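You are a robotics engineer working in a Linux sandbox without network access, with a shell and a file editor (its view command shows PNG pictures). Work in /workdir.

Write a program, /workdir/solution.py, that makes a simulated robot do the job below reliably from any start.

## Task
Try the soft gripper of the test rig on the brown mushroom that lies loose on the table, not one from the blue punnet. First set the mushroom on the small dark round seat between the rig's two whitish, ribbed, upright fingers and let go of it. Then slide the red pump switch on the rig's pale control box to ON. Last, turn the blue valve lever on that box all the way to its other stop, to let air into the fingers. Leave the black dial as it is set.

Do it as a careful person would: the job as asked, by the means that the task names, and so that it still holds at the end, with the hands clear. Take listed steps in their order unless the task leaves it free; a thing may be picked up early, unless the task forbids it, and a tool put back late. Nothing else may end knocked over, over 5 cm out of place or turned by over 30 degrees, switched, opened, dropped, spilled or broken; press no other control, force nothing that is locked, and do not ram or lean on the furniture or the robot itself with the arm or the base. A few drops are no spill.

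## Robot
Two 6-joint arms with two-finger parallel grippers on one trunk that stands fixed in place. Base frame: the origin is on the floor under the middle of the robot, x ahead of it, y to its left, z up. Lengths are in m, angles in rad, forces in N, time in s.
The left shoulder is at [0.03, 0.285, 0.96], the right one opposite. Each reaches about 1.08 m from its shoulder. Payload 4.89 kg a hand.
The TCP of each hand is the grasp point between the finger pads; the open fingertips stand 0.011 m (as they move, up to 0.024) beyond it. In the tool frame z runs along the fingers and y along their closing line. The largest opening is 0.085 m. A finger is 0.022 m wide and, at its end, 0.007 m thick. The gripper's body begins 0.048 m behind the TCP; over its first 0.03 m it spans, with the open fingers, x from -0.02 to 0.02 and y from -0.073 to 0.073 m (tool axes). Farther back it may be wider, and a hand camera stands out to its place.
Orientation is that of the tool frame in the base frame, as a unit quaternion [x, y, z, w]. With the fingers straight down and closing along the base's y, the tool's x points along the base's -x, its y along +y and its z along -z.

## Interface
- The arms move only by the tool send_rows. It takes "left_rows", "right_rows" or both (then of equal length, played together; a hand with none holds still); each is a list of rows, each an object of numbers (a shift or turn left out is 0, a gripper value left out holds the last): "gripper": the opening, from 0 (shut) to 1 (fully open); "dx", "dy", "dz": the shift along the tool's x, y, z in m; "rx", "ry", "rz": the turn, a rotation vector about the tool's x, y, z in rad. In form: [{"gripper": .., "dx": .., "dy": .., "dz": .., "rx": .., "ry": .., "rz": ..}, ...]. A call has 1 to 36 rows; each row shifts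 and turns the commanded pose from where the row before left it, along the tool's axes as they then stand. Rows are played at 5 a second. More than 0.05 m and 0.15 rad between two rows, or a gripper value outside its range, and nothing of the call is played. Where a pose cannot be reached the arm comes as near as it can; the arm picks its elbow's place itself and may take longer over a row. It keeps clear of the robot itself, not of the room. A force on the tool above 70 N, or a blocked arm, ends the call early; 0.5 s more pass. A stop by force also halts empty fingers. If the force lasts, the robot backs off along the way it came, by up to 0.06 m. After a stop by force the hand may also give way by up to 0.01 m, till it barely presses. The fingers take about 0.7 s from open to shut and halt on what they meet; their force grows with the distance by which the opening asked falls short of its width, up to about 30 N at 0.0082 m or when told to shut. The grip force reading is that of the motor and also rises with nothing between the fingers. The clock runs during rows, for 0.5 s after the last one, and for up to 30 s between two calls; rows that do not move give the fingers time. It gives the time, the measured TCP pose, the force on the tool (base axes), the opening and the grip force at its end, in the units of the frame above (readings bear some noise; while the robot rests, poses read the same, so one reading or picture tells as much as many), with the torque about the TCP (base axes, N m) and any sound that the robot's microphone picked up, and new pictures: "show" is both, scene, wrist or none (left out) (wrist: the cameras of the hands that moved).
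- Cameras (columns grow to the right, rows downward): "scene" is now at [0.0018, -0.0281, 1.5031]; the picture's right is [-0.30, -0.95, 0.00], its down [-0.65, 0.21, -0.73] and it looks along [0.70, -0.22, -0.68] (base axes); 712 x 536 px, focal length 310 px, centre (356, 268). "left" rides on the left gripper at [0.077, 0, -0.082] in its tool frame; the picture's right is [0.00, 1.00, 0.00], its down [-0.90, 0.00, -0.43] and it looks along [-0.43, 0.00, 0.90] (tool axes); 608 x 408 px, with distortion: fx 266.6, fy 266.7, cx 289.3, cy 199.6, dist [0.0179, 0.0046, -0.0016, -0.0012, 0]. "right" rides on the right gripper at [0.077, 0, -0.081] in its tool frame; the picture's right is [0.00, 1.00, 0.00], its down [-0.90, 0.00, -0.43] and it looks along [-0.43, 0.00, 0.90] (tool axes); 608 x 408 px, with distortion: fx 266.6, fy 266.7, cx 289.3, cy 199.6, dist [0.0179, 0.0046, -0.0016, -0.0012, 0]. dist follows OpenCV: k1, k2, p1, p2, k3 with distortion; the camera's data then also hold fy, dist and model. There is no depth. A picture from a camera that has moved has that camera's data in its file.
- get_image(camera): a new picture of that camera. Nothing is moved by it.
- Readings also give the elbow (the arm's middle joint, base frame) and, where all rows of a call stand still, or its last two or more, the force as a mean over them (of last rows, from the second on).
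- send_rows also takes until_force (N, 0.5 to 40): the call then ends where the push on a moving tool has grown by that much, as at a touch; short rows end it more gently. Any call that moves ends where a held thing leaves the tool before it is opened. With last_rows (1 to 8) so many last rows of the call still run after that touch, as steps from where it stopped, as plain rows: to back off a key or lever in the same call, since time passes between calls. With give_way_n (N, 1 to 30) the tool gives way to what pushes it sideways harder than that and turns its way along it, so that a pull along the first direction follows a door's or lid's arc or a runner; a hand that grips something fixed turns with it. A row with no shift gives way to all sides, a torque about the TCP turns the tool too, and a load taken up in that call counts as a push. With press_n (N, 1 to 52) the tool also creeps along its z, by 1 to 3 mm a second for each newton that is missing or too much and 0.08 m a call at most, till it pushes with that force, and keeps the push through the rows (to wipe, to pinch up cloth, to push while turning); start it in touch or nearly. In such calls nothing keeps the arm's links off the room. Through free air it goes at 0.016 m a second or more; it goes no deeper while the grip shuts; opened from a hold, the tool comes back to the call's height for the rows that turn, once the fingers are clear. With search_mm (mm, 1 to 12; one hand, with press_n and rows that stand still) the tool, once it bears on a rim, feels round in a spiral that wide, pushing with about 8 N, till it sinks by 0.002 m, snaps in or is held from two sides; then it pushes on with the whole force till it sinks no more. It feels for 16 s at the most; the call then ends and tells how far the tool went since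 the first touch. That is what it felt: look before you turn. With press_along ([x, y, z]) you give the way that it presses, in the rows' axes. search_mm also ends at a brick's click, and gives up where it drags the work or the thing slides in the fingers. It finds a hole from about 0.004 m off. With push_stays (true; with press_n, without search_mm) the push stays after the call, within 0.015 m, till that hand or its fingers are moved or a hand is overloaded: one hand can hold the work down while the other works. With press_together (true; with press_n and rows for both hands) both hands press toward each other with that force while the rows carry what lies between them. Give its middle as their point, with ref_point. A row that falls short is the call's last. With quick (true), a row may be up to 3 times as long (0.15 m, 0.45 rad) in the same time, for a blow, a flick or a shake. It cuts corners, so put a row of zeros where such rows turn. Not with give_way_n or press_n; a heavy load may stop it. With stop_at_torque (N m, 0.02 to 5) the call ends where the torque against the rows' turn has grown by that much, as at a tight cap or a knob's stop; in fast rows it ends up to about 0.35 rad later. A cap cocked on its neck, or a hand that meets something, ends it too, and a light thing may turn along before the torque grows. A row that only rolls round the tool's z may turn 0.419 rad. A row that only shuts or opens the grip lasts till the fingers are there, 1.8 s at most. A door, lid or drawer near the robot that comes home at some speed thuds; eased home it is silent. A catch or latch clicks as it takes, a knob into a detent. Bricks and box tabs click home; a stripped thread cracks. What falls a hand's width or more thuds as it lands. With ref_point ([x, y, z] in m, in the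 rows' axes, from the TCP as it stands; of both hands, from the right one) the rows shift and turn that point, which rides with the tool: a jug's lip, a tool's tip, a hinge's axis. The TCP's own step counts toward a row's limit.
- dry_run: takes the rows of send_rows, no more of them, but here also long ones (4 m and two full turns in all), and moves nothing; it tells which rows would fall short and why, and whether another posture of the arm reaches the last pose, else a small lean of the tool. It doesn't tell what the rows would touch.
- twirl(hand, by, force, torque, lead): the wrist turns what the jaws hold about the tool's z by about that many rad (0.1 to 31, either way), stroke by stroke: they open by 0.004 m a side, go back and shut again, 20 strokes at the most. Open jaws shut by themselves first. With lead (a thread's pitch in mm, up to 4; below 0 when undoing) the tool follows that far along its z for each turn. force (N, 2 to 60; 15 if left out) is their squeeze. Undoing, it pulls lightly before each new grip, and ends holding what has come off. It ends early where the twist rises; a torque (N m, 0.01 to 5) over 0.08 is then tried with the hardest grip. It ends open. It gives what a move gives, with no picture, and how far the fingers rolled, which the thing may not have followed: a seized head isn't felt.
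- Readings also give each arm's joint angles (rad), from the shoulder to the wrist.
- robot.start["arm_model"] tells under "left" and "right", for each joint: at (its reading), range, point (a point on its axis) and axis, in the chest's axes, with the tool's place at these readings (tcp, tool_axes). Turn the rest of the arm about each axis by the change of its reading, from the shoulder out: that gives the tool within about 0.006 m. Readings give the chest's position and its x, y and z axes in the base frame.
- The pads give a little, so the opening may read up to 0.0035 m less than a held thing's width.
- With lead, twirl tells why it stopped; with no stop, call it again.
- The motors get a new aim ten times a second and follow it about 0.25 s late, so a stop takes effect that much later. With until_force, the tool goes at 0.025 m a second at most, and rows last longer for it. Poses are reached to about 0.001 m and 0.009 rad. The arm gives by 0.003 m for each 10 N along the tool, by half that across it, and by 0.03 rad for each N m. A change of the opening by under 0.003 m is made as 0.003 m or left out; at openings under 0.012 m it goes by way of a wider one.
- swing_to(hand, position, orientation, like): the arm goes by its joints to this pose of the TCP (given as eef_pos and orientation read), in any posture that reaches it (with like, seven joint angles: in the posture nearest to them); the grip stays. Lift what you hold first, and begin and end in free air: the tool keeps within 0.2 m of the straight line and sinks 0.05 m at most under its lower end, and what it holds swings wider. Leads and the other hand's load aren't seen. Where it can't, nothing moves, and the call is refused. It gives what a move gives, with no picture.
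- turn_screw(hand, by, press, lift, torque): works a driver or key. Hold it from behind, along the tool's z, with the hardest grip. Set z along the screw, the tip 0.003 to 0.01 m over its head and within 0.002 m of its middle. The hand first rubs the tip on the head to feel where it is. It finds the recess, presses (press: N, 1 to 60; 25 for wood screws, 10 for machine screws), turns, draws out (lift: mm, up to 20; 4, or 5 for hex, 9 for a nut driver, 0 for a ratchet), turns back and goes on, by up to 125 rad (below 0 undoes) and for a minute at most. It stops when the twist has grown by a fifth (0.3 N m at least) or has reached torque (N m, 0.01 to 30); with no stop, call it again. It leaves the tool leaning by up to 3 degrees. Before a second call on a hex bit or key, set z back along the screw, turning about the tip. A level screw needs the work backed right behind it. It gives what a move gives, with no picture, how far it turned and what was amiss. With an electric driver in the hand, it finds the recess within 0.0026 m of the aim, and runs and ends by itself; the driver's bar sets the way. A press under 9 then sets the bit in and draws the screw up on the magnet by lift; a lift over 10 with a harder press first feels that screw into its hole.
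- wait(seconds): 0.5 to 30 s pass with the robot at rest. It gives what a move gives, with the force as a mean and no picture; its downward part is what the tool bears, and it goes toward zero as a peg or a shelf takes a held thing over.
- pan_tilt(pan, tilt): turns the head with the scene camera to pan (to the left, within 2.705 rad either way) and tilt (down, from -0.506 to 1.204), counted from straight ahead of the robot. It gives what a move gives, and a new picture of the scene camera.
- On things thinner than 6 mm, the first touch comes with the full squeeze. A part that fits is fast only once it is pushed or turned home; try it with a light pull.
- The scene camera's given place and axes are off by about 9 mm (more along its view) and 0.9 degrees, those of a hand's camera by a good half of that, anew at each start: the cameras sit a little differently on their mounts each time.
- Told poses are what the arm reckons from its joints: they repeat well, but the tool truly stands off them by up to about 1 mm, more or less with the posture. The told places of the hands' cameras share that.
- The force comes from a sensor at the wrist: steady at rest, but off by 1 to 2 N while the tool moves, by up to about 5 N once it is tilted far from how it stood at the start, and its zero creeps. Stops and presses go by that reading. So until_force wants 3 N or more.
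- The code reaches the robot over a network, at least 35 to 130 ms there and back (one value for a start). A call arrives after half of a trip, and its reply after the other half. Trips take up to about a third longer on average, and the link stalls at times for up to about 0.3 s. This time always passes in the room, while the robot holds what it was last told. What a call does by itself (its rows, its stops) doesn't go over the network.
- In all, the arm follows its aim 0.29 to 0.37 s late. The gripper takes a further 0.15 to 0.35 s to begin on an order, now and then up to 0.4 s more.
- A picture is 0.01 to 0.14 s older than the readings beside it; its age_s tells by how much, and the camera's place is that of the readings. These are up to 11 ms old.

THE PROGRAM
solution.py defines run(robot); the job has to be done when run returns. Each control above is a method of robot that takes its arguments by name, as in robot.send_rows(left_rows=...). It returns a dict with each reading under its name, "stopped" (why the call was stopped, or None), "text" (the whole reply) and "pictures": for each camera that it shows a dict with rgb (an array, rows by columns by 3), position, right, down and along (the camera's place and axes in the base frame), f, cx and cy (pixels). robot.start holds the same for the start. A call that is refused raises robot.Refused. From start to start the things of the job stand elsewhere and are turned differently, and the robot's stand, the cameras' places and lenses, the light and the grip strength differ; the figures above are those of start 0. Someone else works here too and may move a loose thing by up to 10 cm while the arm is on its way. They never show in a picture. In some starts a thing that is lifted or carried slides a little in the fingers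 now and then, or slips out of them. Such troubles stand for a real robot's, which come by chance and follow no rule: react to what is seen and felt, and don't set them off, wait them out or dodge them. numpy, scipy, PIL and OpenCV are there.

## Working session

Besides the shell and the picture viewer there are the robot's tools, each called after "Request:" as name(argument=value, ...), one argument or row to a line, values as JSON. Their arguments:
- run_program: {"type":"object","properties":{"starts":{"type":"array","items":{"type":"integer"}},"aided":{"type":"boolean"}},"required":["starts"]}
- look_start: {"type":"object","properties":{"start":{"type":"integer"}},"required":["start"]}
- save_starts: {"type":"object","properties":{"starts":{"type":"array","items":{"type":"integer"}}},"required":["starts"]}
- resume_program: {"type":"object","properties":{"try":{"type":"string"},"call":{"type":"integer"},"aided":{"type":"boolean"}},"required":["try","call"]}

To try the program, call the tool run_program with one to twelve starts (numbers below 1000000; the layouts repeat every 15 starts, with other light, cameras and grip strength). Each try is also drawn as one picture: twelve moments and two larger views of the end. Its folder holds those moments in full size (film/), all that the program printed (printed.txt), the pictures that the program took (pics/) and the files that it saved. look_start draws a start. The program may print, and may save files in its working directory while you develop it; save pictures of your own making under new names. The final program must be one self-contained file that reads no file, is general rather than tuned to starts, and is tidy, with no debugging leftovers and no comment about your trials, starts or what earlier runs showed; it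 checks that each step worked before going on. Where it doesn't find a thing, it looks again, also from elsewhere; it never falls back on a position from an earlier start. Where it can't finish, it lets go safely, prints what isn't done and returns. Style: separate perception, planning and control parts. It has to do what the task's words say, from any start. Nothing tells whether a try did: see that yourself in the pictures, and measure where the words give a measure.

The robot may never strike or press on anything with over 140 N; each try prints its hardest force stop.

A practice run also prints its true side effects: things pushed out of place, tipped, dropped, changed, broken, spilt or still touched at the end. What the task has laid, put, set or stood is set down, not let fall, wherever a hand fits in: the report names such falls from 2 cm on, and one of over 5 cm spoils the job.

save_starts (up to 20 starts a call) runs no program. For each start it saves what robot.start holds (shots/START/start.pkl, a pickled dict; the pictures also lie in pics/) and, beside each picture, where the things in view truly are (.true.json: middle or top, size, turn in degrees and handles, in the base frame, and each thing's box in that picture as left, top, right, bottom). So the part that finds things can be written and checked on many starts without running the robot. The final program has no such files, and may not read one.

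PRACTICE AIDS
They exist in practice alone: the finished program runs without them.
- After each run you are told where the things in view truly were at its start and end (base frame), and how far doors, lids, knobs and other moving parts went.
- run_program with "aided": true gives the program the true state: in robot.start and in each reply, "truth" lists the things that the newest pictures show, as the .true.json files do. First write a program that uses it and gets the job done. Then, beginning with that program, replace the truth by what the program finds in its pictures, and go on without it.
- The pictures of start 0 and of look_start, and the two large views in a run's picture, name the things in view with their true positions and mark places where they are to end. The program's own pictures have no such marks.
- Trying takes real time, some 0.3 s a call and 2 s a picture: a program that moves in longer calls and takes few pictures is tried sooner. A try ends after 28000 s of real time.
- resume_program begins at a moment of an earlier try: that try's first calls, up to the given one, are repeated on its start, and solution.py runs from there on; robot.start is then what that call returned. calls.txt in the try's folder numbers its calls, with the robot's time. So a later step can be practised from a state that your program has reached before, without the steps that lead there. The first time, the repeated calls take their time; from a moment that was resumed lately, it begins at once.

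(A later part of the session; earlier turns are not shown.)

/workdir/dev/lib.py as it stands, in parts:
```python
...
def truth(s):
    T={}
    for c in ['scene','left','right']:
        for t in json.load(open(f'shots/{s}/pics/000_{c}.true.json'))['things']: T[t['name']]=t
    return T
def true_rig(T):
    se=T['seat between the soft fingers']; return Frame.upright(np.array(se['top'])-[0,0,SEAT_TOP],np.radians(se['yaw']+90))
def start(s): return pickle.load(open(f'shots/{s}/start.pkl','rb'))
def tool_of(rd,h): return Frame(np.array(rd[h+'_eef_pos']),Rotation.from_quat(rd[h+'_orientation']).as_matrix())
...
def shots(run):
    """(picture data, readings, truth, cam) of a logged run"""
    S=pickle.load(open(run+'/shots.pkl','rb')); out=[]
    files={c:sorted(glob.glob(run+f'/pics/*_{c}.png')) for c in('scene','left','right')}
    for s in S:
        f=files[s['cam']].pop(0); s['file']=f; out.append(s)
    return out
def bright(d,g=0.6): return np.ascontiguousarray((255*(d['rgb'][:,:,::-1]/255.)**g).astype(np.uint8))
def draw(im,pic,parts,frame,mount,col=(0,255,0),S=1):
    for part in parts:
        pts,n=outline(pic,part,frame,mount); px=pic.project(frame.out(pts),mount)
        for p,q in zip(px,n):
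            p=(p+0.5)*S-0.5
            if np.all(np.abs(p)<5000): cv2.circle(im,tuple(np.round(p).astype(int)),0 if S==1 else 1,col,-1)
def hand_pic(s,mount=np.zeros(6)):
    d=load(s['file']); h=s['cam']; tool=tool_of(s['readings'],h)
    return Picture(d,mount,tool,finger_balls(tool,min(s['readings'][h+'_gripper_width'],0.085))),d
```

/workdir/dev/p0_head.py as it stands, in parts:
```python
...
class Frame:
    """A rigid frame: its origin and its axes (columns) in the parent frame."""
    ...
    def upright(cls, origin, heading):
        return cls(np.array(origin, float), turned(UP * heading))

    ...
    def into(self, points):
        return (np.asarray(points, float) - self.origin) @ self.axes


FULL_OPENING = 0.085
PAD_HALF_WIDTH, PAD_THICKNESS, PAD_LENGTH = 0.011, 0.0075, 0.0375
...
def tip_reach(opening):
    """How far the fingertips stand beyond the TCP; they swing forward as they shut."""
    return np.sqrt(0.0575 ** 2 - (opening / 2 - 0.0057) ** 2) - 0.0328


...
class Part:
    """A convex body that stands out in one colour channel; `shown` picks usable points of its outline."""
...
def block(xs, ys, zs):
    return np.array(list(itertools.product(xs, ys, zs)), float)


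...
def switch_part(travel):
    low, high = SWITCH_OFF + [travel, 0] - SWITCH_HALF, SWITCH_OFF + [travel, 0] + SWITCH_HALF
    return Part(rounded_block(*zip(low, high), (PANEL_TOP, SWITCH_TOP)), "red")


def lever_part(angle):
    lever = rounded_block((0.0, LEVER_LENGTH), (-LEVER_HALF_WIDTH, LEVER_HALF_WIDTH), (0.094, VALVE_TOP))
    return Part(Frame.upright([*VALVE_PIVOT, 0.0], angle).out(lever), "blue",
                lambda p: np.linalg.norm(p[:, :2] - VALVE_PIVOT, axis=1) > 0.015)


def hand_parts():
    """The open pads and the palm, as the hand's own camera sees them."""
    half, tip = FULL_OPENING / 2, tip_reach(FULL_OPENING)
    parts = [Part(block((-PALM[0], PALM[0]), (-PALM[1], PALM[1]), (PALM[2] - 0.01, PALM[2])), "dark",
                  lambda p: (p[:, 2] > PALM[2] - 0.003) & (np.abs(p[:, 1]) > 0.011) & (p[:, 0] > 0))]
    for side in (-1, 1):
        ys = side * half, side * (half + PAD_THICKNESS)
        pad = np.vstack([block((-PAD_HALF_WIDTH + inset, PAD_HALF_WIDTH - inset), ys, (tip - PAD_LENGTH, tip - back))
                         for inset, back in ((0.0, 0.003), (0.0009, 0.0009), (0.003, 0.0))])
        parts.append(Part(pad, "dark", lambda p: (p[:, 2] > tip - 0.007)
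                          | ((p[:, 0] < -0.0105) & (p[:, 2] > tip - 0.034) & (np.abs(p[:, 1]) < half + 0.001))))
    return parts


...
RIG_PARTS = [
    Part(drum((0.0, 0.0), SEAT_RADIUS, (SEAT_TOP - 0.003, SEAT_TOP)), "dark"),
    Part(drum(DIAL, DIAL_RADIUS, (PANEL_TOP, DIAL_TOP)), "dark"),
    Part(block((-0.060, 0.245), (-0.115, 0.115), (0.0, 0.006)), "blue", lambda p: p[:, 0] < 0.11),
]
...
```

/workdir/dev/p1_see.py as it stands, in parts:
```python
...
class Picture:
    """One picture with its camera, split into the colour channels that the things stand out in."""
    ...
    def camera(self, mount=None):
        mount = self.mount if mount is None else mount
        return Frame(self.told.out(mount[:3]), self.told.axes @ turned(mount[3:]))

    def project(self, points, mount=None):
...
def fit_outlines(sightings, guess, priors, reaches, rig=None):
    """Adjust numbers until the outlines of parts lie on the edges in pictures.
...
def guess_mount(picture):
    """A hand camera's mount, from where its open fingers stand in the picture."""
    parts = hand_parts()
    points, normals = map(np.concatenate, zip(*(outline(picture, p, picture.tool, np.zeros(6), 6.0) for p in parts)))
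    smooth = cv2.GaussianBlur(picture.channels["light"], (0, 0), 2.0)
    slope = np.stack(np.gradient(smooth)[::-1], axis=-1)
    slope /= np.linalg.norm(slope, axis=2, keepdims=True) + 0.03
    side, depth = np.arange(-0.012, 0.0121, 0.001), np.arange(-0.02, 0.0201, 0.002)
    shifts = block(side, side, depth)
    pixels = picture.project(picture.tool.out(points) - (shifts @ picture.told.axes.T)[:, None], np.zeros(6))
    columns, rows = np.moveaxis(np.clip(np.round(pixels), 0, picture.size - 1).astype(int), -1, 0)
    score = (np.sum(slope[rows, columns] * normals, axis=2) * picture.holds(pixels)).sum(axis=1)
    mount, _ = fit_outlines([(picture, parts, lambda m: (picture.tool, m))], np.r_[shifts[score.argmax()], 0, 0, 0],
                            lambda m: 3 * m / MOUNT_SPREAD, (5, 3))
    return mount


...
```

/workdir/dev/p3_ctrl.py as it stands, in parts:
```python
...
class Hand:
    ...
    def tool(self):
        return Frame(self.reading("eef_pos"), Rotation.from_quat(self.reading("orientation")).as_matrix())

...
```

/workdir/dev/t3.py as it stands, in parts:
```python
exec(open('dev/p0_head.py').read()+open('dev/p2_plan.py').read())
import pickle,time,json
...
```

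View /tmp/m.png

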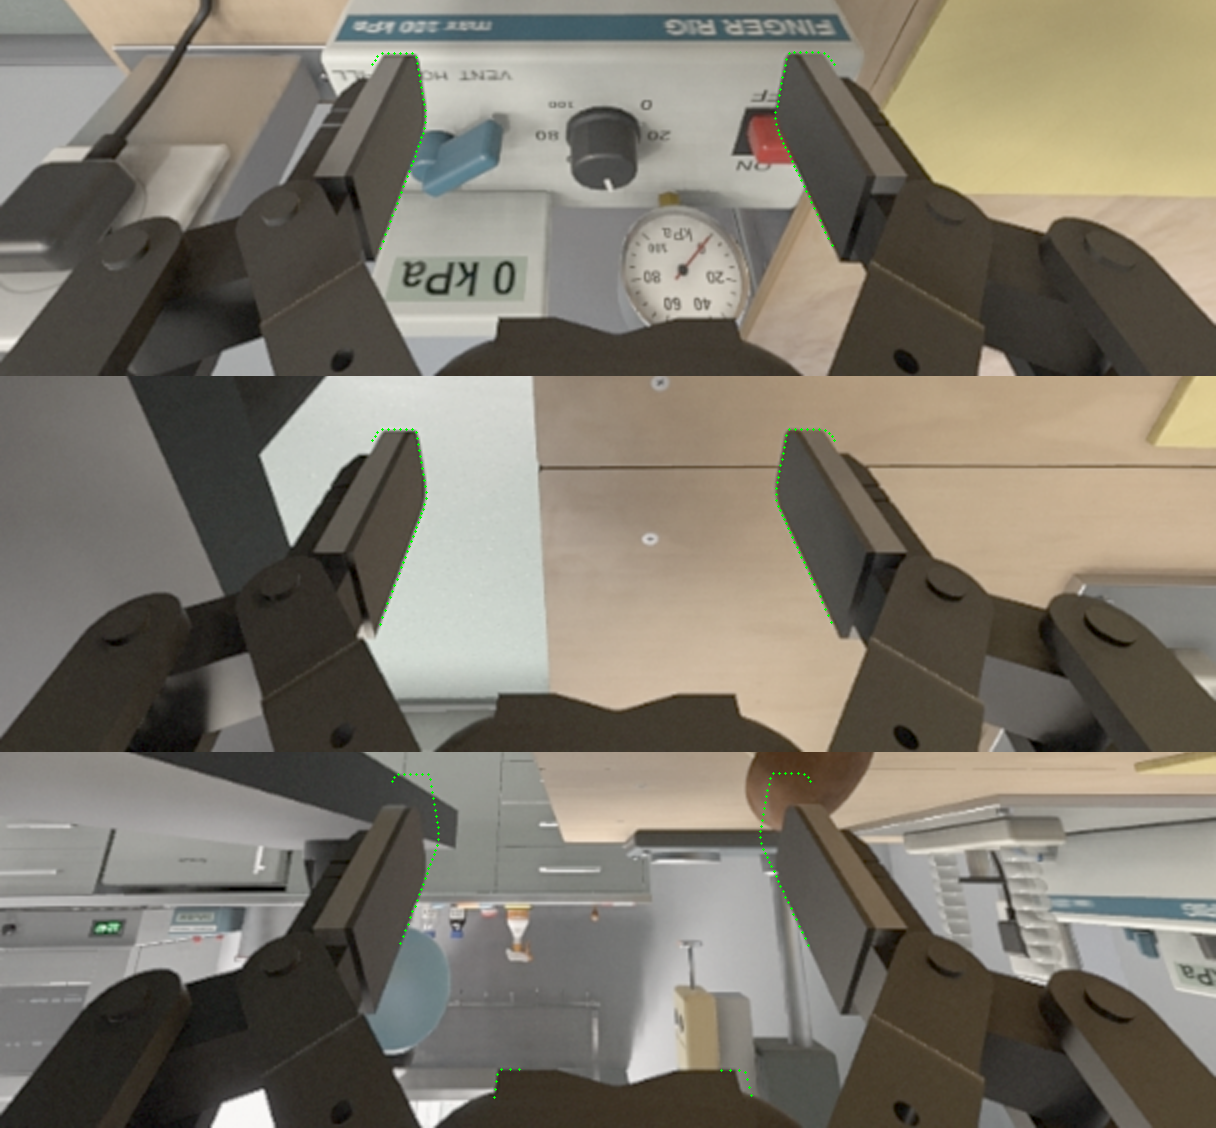

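```bash
cd /workdir && cat > dev/t8.py <<'E'
exec(open('dev/lib.py').read())
S=shots('runs/003_start1'); T=truth(1); rig=true_rig(T)
m0=np.array([-0.0046,-0.0021,-0.0117,-0.0108,-0.0046,0.0058])
sel=[s for s in S if s['cam']=='left' and int(s['file'][-12:-9]) in (9,33,42,45,49,87,90,92,161,164,14)]
print([s['file'][-12:-9] for s in S])
sight=[];D=[]
for s in sel:
    pic,d=hand_pic(s,m0); t=s['truth']; parts=RIG_PARTS+[switch_part(t['air pump switch']['now']),lever_part(np.radians(180+t['air valve']['now']))]
    if t['air valve']['now']>40: parts=parts[1:]
    sight.append((pic,parts,lambda n:(Frame.upright(n[:3],n[3]),n[4:]))); D.append(d)
g=np.r_[rig.origin,rig.heading,m0]
for sp in (0.0003,0.05):
    t0=time.time(); n,sh=fit_outlines(sight,g,lambda n:np.r_[(n[:4]-g[:4])/sp*5,n[4:]/MOUNT_SPREAD],(8,5,3,3),rig); print((n-np.r_[g[:4],np.zeros(6)]).round(4),np.round(sh,2),time.time()-t0)
ims=[]
for (pic,parts,_),d in zip(sight,D):
    im=bright(d); draw(im,pic,parts,Frame.upright(n[:3],n[3]),n[4:]); ims.append(im)
while len(ims)%3: ims.append(ims[0]*0)
cv2.imwrite('/tmp/m.png',np.vstack([np.hstack(ims[i:i+3]) for i in range(0,9,3)]))
E
python3 dev/t8.py
```

```text
['00_', '00_', '000', '04_', '009', '011', '014', '016', '018', '021', '025', '029', '033', '037', '039', '042', '045', '049', '052', '061', '069', '078', '086', '087', '090', '092', '096', '099', '105', '111', '117', '123', '128', '134', '140', '145', '151', '157', '158', '160', '164']
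[-0.0002  0.     -0.0001  0.     -0.0048 -0.0008 -0.0107 -0.0049 -0.0057  0.0089] [0.74 0.59 1.   0.68 0.83 0.61 0.62 0.88 0.42 0.7 ] 0.6359870433807373
[-0.0005  0.0001 -0.0014  0.0026 -0.005  -0.0022 -0.01   -0.0074 -0.0053  0.0079] [0.76 0.43 1.   0.57 0.87 0.81 0.82 0.9  0.47 0.72] 0.646461009979248
```

View /tmp/m.png

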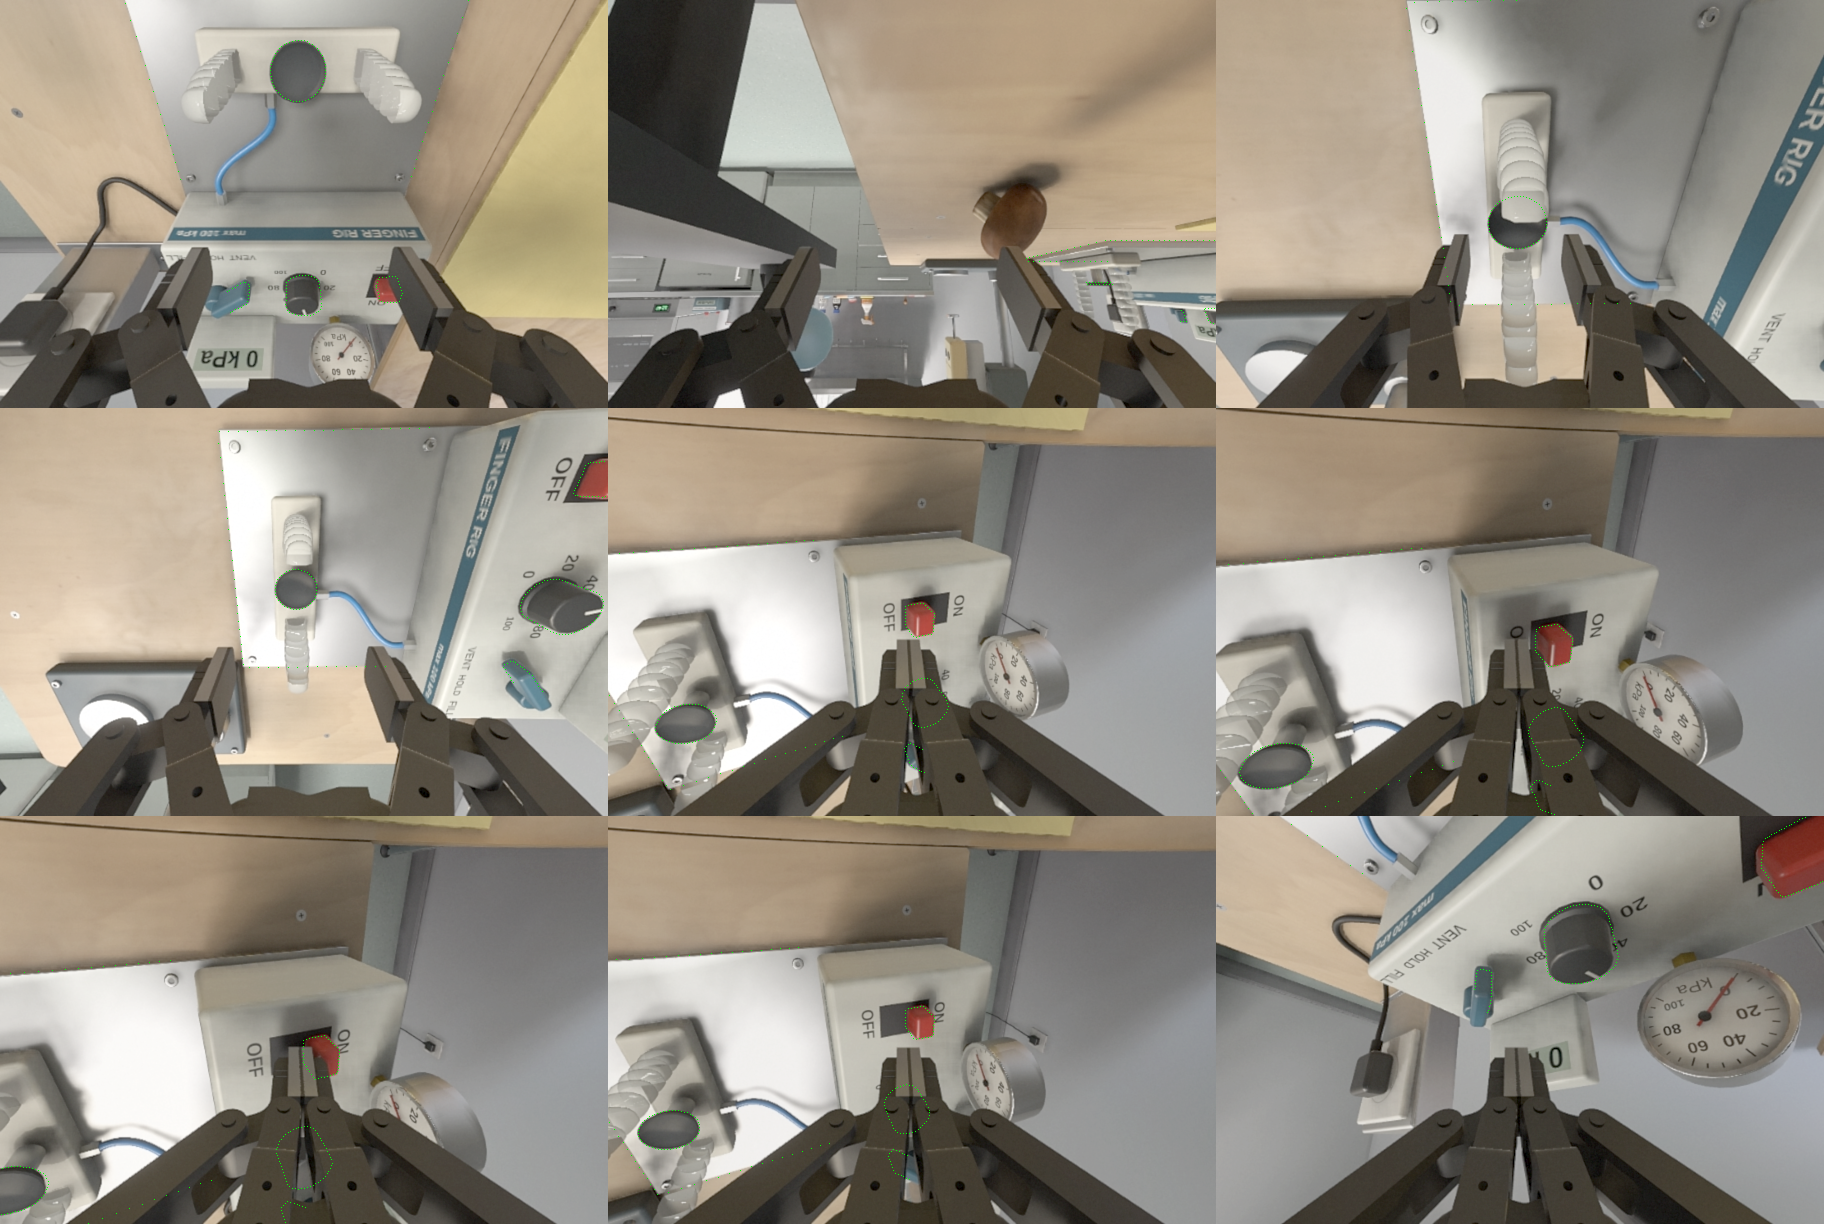

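```bash
cd /workdir && cat > dev/t9.py <<'E'
exec(open('dev/lib.py').read())
S=shots('runs/003_start1')
m=np.array([-0.0048,-0.0008,-0.0105,-0.005,-0.0055,0.008])
s=[s for s in S if s['file'].endswith('011_left.png')][0]; pic,d=hand_pic(s,m)
cam=pic.camera(); eye=pic.tool.into(cam.origin); print('eye',eye)
for X in (0.0195,0.025,0.03,0.0375):
    out=[]
    for px in ([250,379],[367,379]):
        r=least_squares(lambda q:pic.project(pic.tool.out([X,*q]))-px,[0,-0.06]); out.append(r.x.round(4))
    print(X,out)
ims=[]
for k in range(0,12):
    for h in('left','right'):
        d=start(k)['pictures'][h]; ims.append(bright(d)[200:,100:500])
cv2.imwrite('/tmp/m.png',np.vstack([np.hstack(ims[i:i+4]) for i in range(0,24,4)]))
for k in range(6): d=start(k)['pictures']['left']; print({q:d[q] for q in('f','fy','cx','cy','dist')},tool_of(start(k),'left').into(d['position']).round(4))
E
python3 dev/t9.py
```

```text
eye [ 0.08234739 -0.00364344 -0.09015469]
0.0195 [array([-0.0133, -0.0534]), array([ 0.013 , -0.0533])]
0.025 [array([-0.0124, -0.0566]), array([ 0.0116, -0.0565])]
0.03 [array([-0.0117, -0.0595]), array([ 0.0103, -0.0595])]
0.0375 [array([-0.0105, -0.0639]), array([ 0.0083, -0.0639])]
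{'f': 266.6, 'fy': 266.7, 'cx': 289.3, 'cy': 199.6, 'dist': array([ 0.0179,  0.0046, -0.0016, -0.0012,  0.    ])} [ 0.077   0.0002 -0.0814]
{'f': 266.6, 'fy': 266.7, 'cx': 289.3, 'cy': 199.6, 'dist': array([ 0.0179,  0.0046, -0.0016, -0.0012,  0.    ])} [ 0.0763  0.     -0.0816]
{'f': 266.6, 'fy': 266.7, 'cx': 289.3, 'cy': 199.6, 'dist': array([ 0.0179,  0.0046, -0.0016, -0.0012,  0.    ])} [ 0.0768  0.0001 -0.0811]
{'f': 266.6, 'fy': 266.7, 'cx': 289.3, 'cy': 199.6, 'dist': array([ 0.0179,  0.0046, -0.0016, -0.0012,  0.    ])} [ 0.0762  0.0001 -0.0812]
{'f': 266.6, 'fy': 266.7, 'cx': 289.3, 'cy': 199.6, 'dist': array([ 0.0179,  0.0046, -0.0016, -0.0012,  0.    ])} [ 0.0764  0.0005 -0.0813]
{'f': 266.6, 'fy': 266.7, 'cx': 289.3, 'cy': 199.6, 'dist': array([ 0.0179,  0.0046, -0.0016, -0.0012,  0.    ])} [ 0.0767  0.0008 -0.0815]
```

View /tmp/m.png

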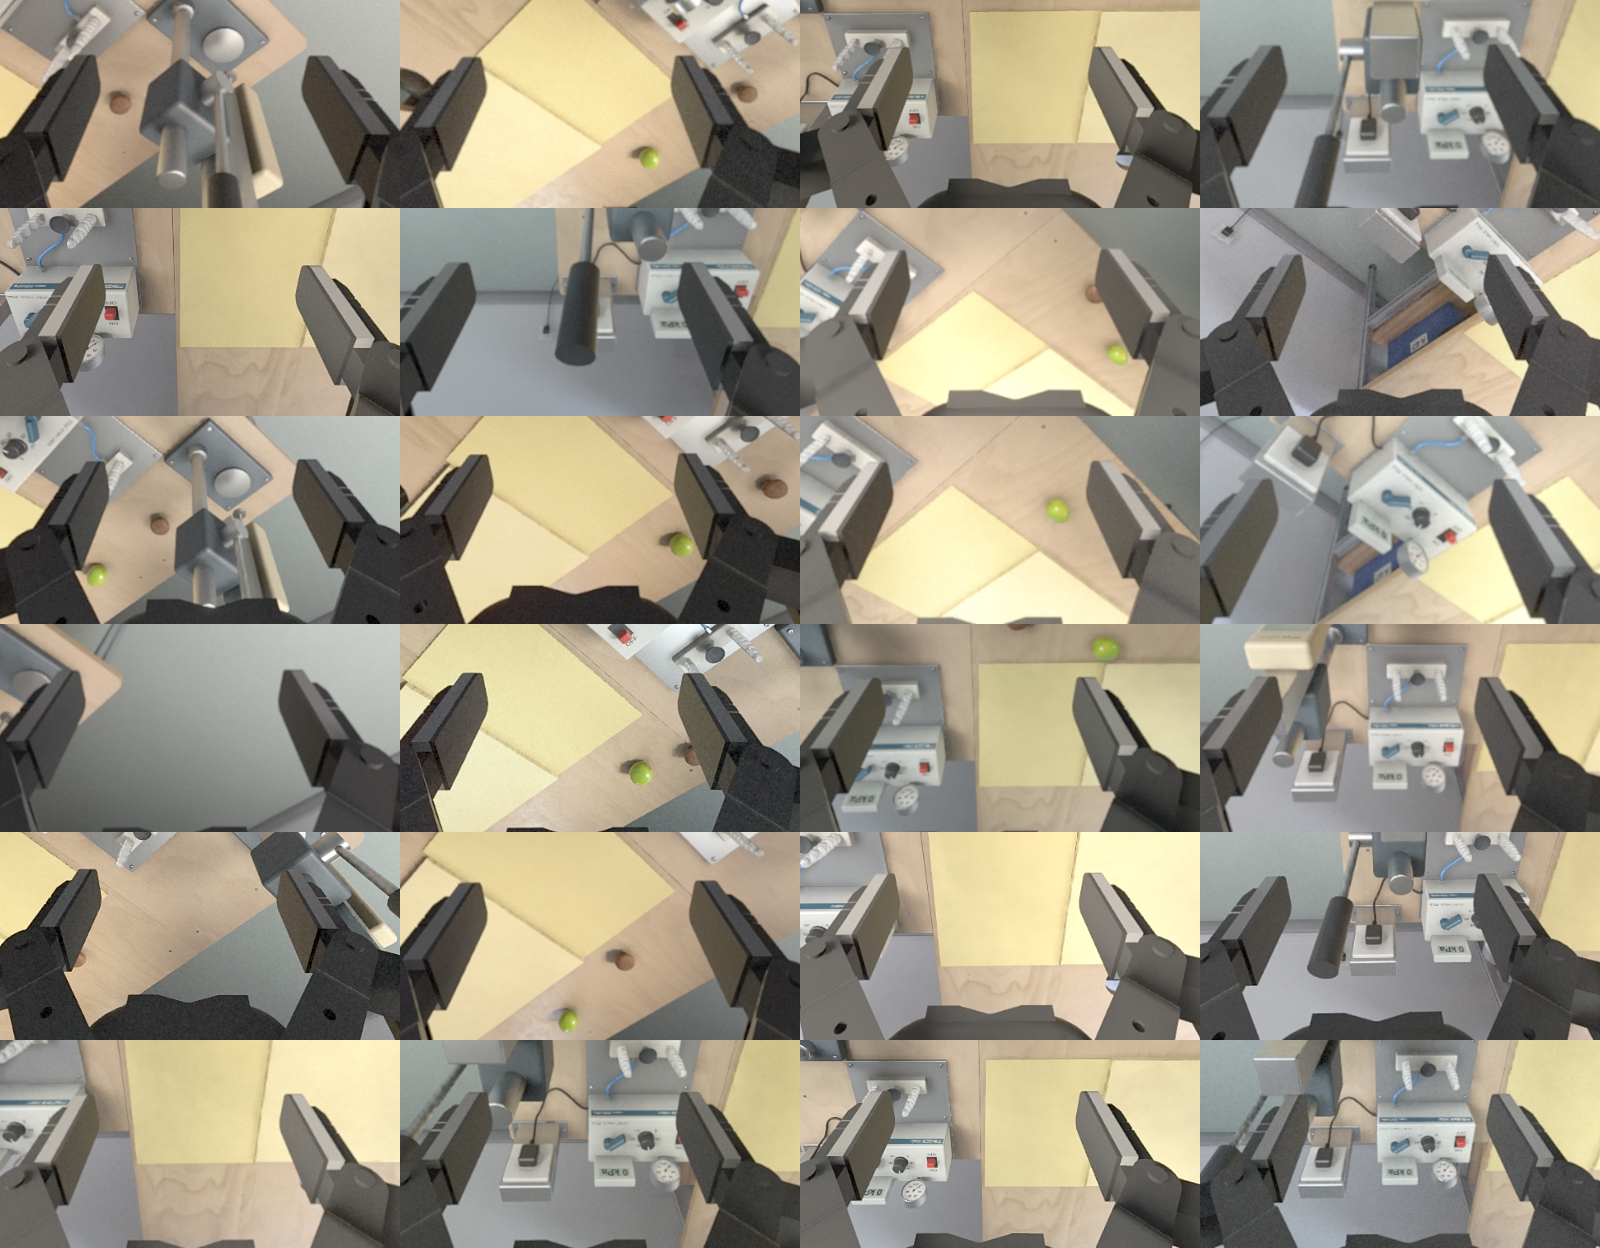

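```bash
cd /workdir && python3 - <<'E'
import re
s=open('dev/p0_head.py').read()
a=s.index('def hand_parts'); b=s.index('RIG_PARTS')
s=s[:a]+'''def pad_part(side):
    """A pad of the open gripper; its own camera sees the tip and the far inner edge against the room."""
    half, tip = FULL_OPENING / 2, tip_reach(FULL_OPENING)
    ys = side * half, side * (half + 0.0066)
    pad = [block((inset - PAD_HALF_WIDTH, PAD_HALF_WIDTH - inset), ys, (tip - PAD_LENGTH, tip - back))
           for inset, back in ((0.0, 0.003), (0.0009, 0.0009), (0.003, 0.0))]
    return Part(np.vstack(pad), "dark", lambda p: (p[:, 2] > tip - 0.007)
                | ((p[:, 0] < -0.0105) & (p[:, 2] > tip - 0.034) & (np.abs(p[:, 1]) < half + 0.001)))


PADS = [pad_part(-1), pad_part(1)]
'''+s[b:]
open('dev/p0_head.py','w').write(s)
s=open('dev/p1_see.py').read()
s=s.replace("    parts = hand_parts()\n","").replace("for p in parts)))","for p in PADS)))").replace("[(picture, parts, lambda m: (picture.tool, m))]","[(picture, PADS, lambda m: (picture.tool, m))]").replace("hand_parts()","PADS")
open('dev/p1_see.py','w').write(s)
E
cat > dev/t9.py <<'E'
exec(open('dev/lib.py').read())
ims=[];M=[]
for k in range(0,20):
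    for h in('left','right'):
        st=start(k); d=st['pictures'][h]; pic=Picture(d,tool=tool_of(st,h)); m=guess_mount(pic); M.append(m)
        im=bright(d); draw(im,pic,PADS,pic.tool,m); ims.append(im[215:385,120:480])
M=np.array(M); print(M.mean(0).round(4),M.std(0).round(4),np.abs(M).max(0).round(4))
cv2.imwrite('/tmp/m.png',np.vstack([np.hstack(ims[i:i+5]) for i in range(0,40,5)]))
E
python3 dev/t9.py
```

```text
[ 0.0004  0.0008 -0.0007  0.0011  0.0011  0.0008] [0.0032 0.0025 0.0054 0.0012 0.0027 0.0031] [0.0058 0.0075 0.0112 0.0042 0.0058 0.0088]
```

View /tmp/m.png

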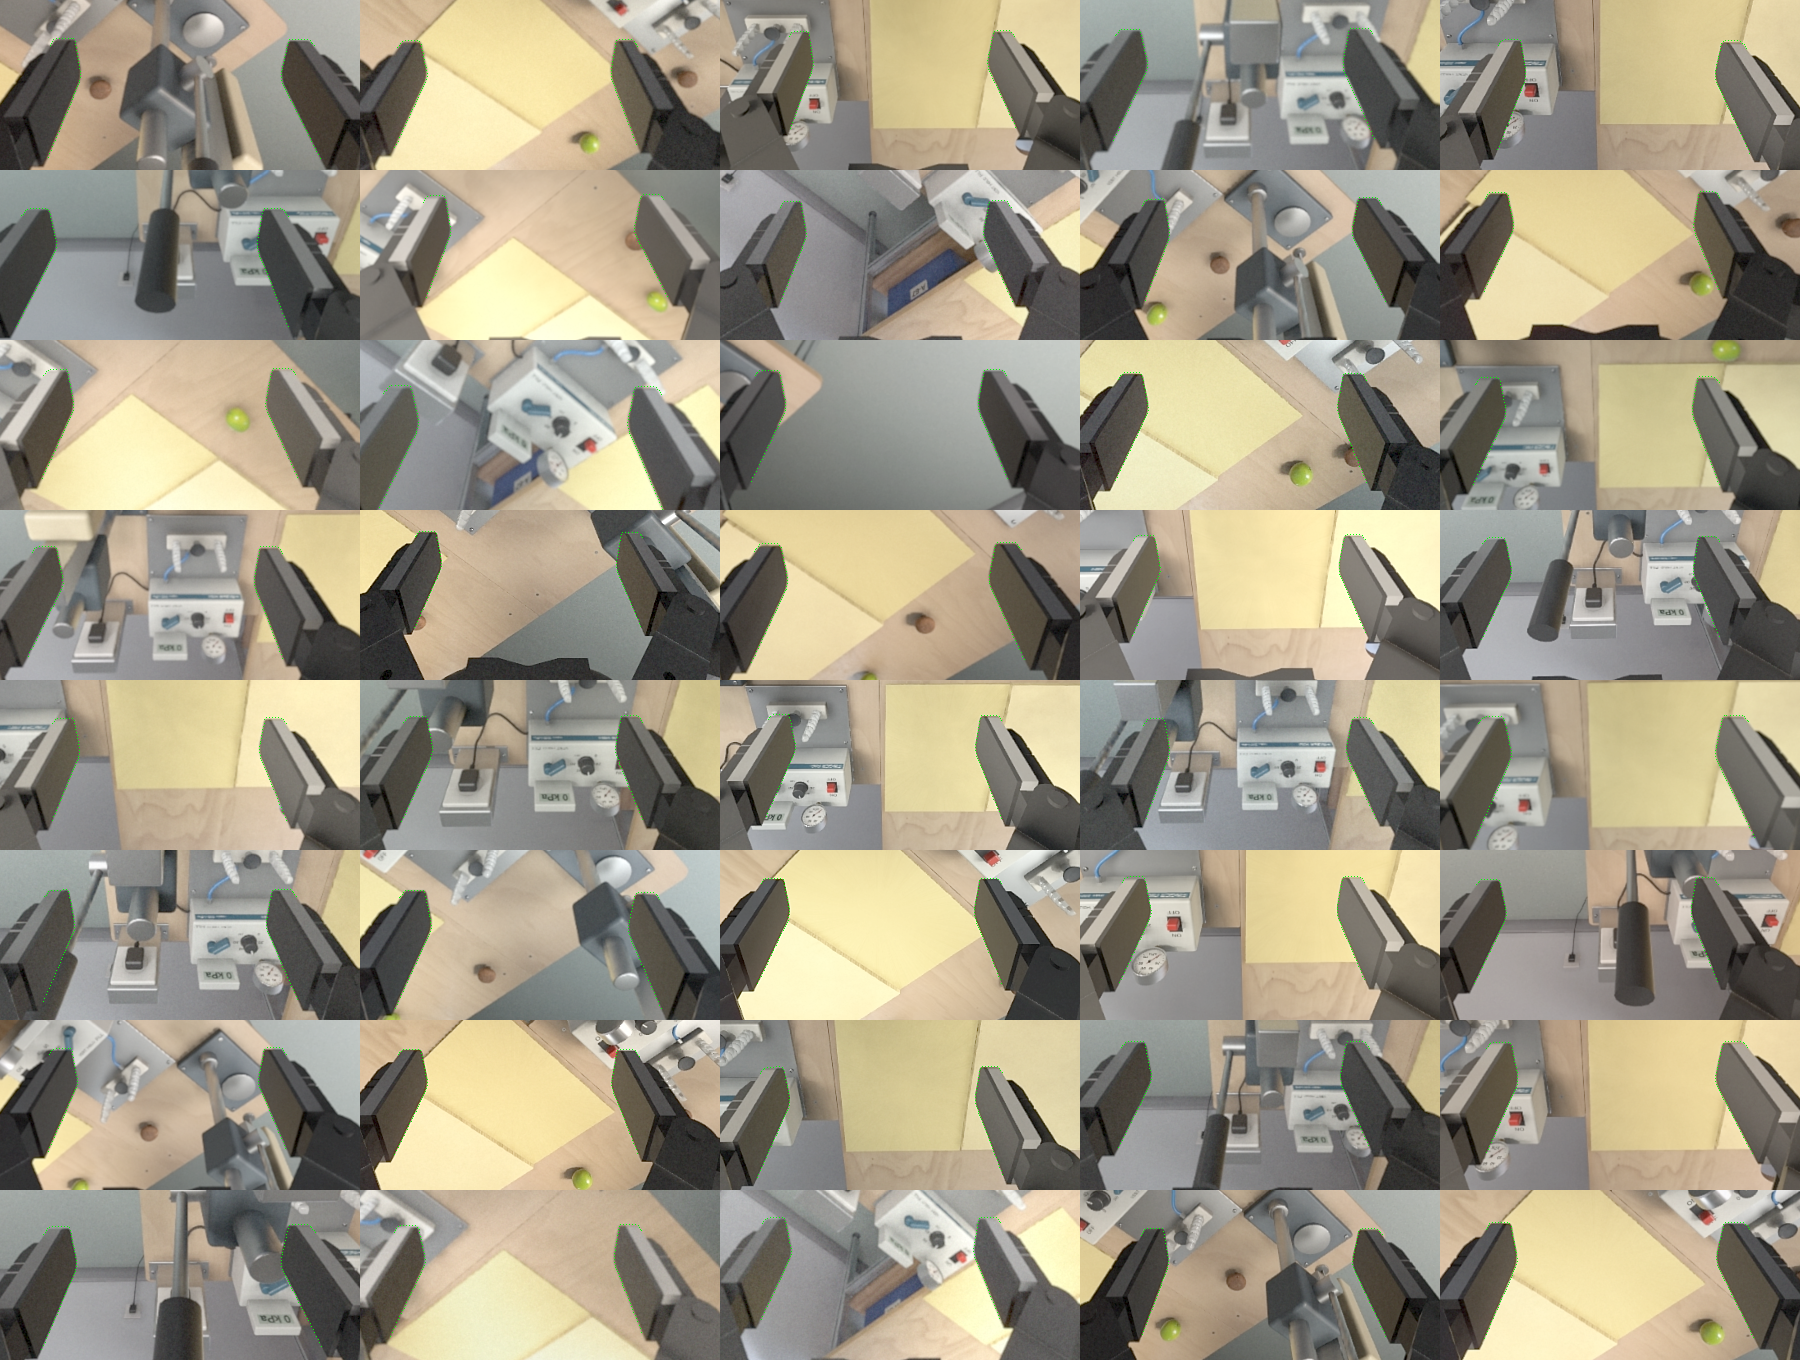

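```bash
cd /workdir && grep -n "centre" runs/003_start1/printed.txt | head -7 | cut -c1-200; grep -n "^  #\(8\|10\|12\|13\|15\) " runs/003_start1/printed.txt | cut -c1-220; python3 - <<'E'
exec(open('dev/lib.py').read())
for s in range(15):
    T=truth(s); rig=true_rig(T); m=T.get('brown mushroom')
    print(s,rig.origin.round(3),round(np.degrees(rig.heading)),m and (m['centre'],m['size'],rig.into(m['centre']).round(3)), start(s)['chest position'])
E
```

```text
5:{'stopped': None, 'text': 'left hand would fall short: row 2 (row 2: joint 3 at its end (1 is at the shoulder); short by 0.329 m and 0.0 rad; no clear posture reaches the last pose from here)', 'lef
7:{'stopped': None, 'text': 'every row is in reach', 'every row is in reach': '', 'truth': [{'name': 'brown mushroom', 'centre': [0.377, 0.186, 0.819], 'size': [0.049, 0.048, 0.038], 'yaw': 75.0, 'til
12:       {'centre': [0.377, 0.186, 0.819], 'tilt': 0, 'yaw': 75.0, 'foot_top_z': [0.8, 0.838]} 0.0 -50.0
17:       {'centre': [0.377, 0.186, 0.819], 'tilt': 0, 'yaw': 75.0, 'foot_top_z': [0.8, 0.838]} 0.0 -50.0
22:       {'centre': [0.439, 0.209, 0.819], 'tilt': 48, 'yaw': 83.0, 'foot_top_z': [0.781, 0.857]} 0.0 -50.0
27:       {'centre': [0.443, 0.196, 0.818], 'tilt': 52, 'yaw': 86.0, 'foot_top_z': [0.784, 0.852]} 0.0 -50.0
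32:       {'centre': [0.443, 0.197, 0.818], 'tilt': 52, 'yaw': 86.0, 'foot_top_z': [0.784, 0.852]} 0.0 -50.0
14:  #8 send_rows {'left_rows': 16} t=16.6 p=[0.3778, 0.1873, 0.9238] F=[0.3, 0.4, 0.4] w=0.0851 g=0.1
19:  #10 send_rows {'left_rows': 9} t=19.4 p=[0.3772, 0.2462, 0.8545] F=[-1.7, -0.3, -0.3] w=0.0851 g=0.1
24:  #12 send_rows {'left_rows': 3} t=20.9 p=[0.3767, 0.2161, 0.8488] F=[-1.4, -0.2, -0.3] w=0.0851 g=0.0
26:  #13 get_image {'camera': 'left'}
31:  #15 get_image {'camera': 'left'}
0 [ 0.739 -0.039  0.8  ] -135 ([0.925, 0.016, 0.819], [0.049, 0.048, 0.038], array([-0.17 ,  0.093,  0.019])) [0.0, 0.0001, 0.96]
1 [ 0.705 -0.1    0.8  ] 0 ([0.377, 0.186, 0.819], [0.049, 0.048, 0.038], array([-0.328,  0.286,  0.019])) [0.0, -0.0001, 0.96]
2 [0.655 0.    0.8  ] 0 ([0.449, -0.06, 0.819], [0.049, 0.048, 0.038], array([-0.206, -0.06 ,  0.019])) [-0.0, 0.0, 0.96]
3 [ 0.675 -0.18   0.8  ] -45 ([0.773, 0.302, 0.819], [0.049, 0.048, 0.038], array([-0.272,  0.41 ,  0.019])) [0.0, 0.0003, 0.9601]
4 [ 0.739 -0.039  0.8  ] -135 ([0.895, 0.069, 0.819], [0.049, 0.048, 0.038], array([-0.187,  0.034,  0.019])) [-0.0, -0.0, 0.9602]
5 [ 0.675 -0.18   0.8  ] -45 ([0.806, 0.368, 0.819], [0.049, 0.048, 0.038], array([-0.295,  0.48 ,  0.019])) [-0.0, -0.0, 0.96]
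6 [ 0.668 -0.039  0.8  ] -135 ([0.966, -0.013, 0.819], [0.049, 0.048, 0.038], array([-0.229,  0.192,  0.019])) [0.0, -0.0002, 0.9599]
7 [ 0.705 -0.15   0.8  ] 0 ([0.525, 0.136, 0.819], [0.049, 0.048, 0.038], array([-0.18 ,  0.286,  0.019])) [0.0001, 0.0, 0.9601]
8 [0.598 0.032 0.8  ] -135 ([0.979, -0.17, 0.819], [0.049, 0.048, 0.038], array([-0.127,  0.412,  0.019])) [0.0, -0.0001, 0.96]
9 [ 0.655 -0.1    0.8  ] 0 ([0.342, 0.252, 0.819], [0.049, 0.048, 0.038], array([-0.313,  0.352,  0.019])) [-0.0001, 0.0001, 0.96]
10 [ 0.655 -0.15   0.8  ] 0 ([0.334, 0.505, 0.819], [0.049, 0.048, 0.038], array([-0.321,  0.655,  0.019])) [0.0002, 0.0002, 0.9599]
11 [ 0.655 -0.1    0.8  ] 0 ([0.325, 0.232, 0.819], [0.049, 0.048, 0.038], array([-0.33 ,  0.332,  0.019])) [-0.0001, -0.0, 0.9599]
12 [ 0.705 -0.15   0.8  ] 0 ([0.516, 0.279, 0.819], [0.049, 0.048, 0.038], array([-0.189,  0.429,  0.019])) [0.0001, -0.0, 0.9601]
13 [0.668 0.032 0.8  ] -135 ([1.023, 0.027, 0.819], [0.049, 0.048, 0.038], array([-0.247,  0.255,  0.019])) [-0.0001, 0.0, 0.9601]
14 [0.655 0.    0.8  ] 0 ([0.337, 0.119, 0.819], [0.049, 0.048, 0.038], array([-0.318,  0.119,  0.019])) [0.0001, -0.0001, 0.96]
```

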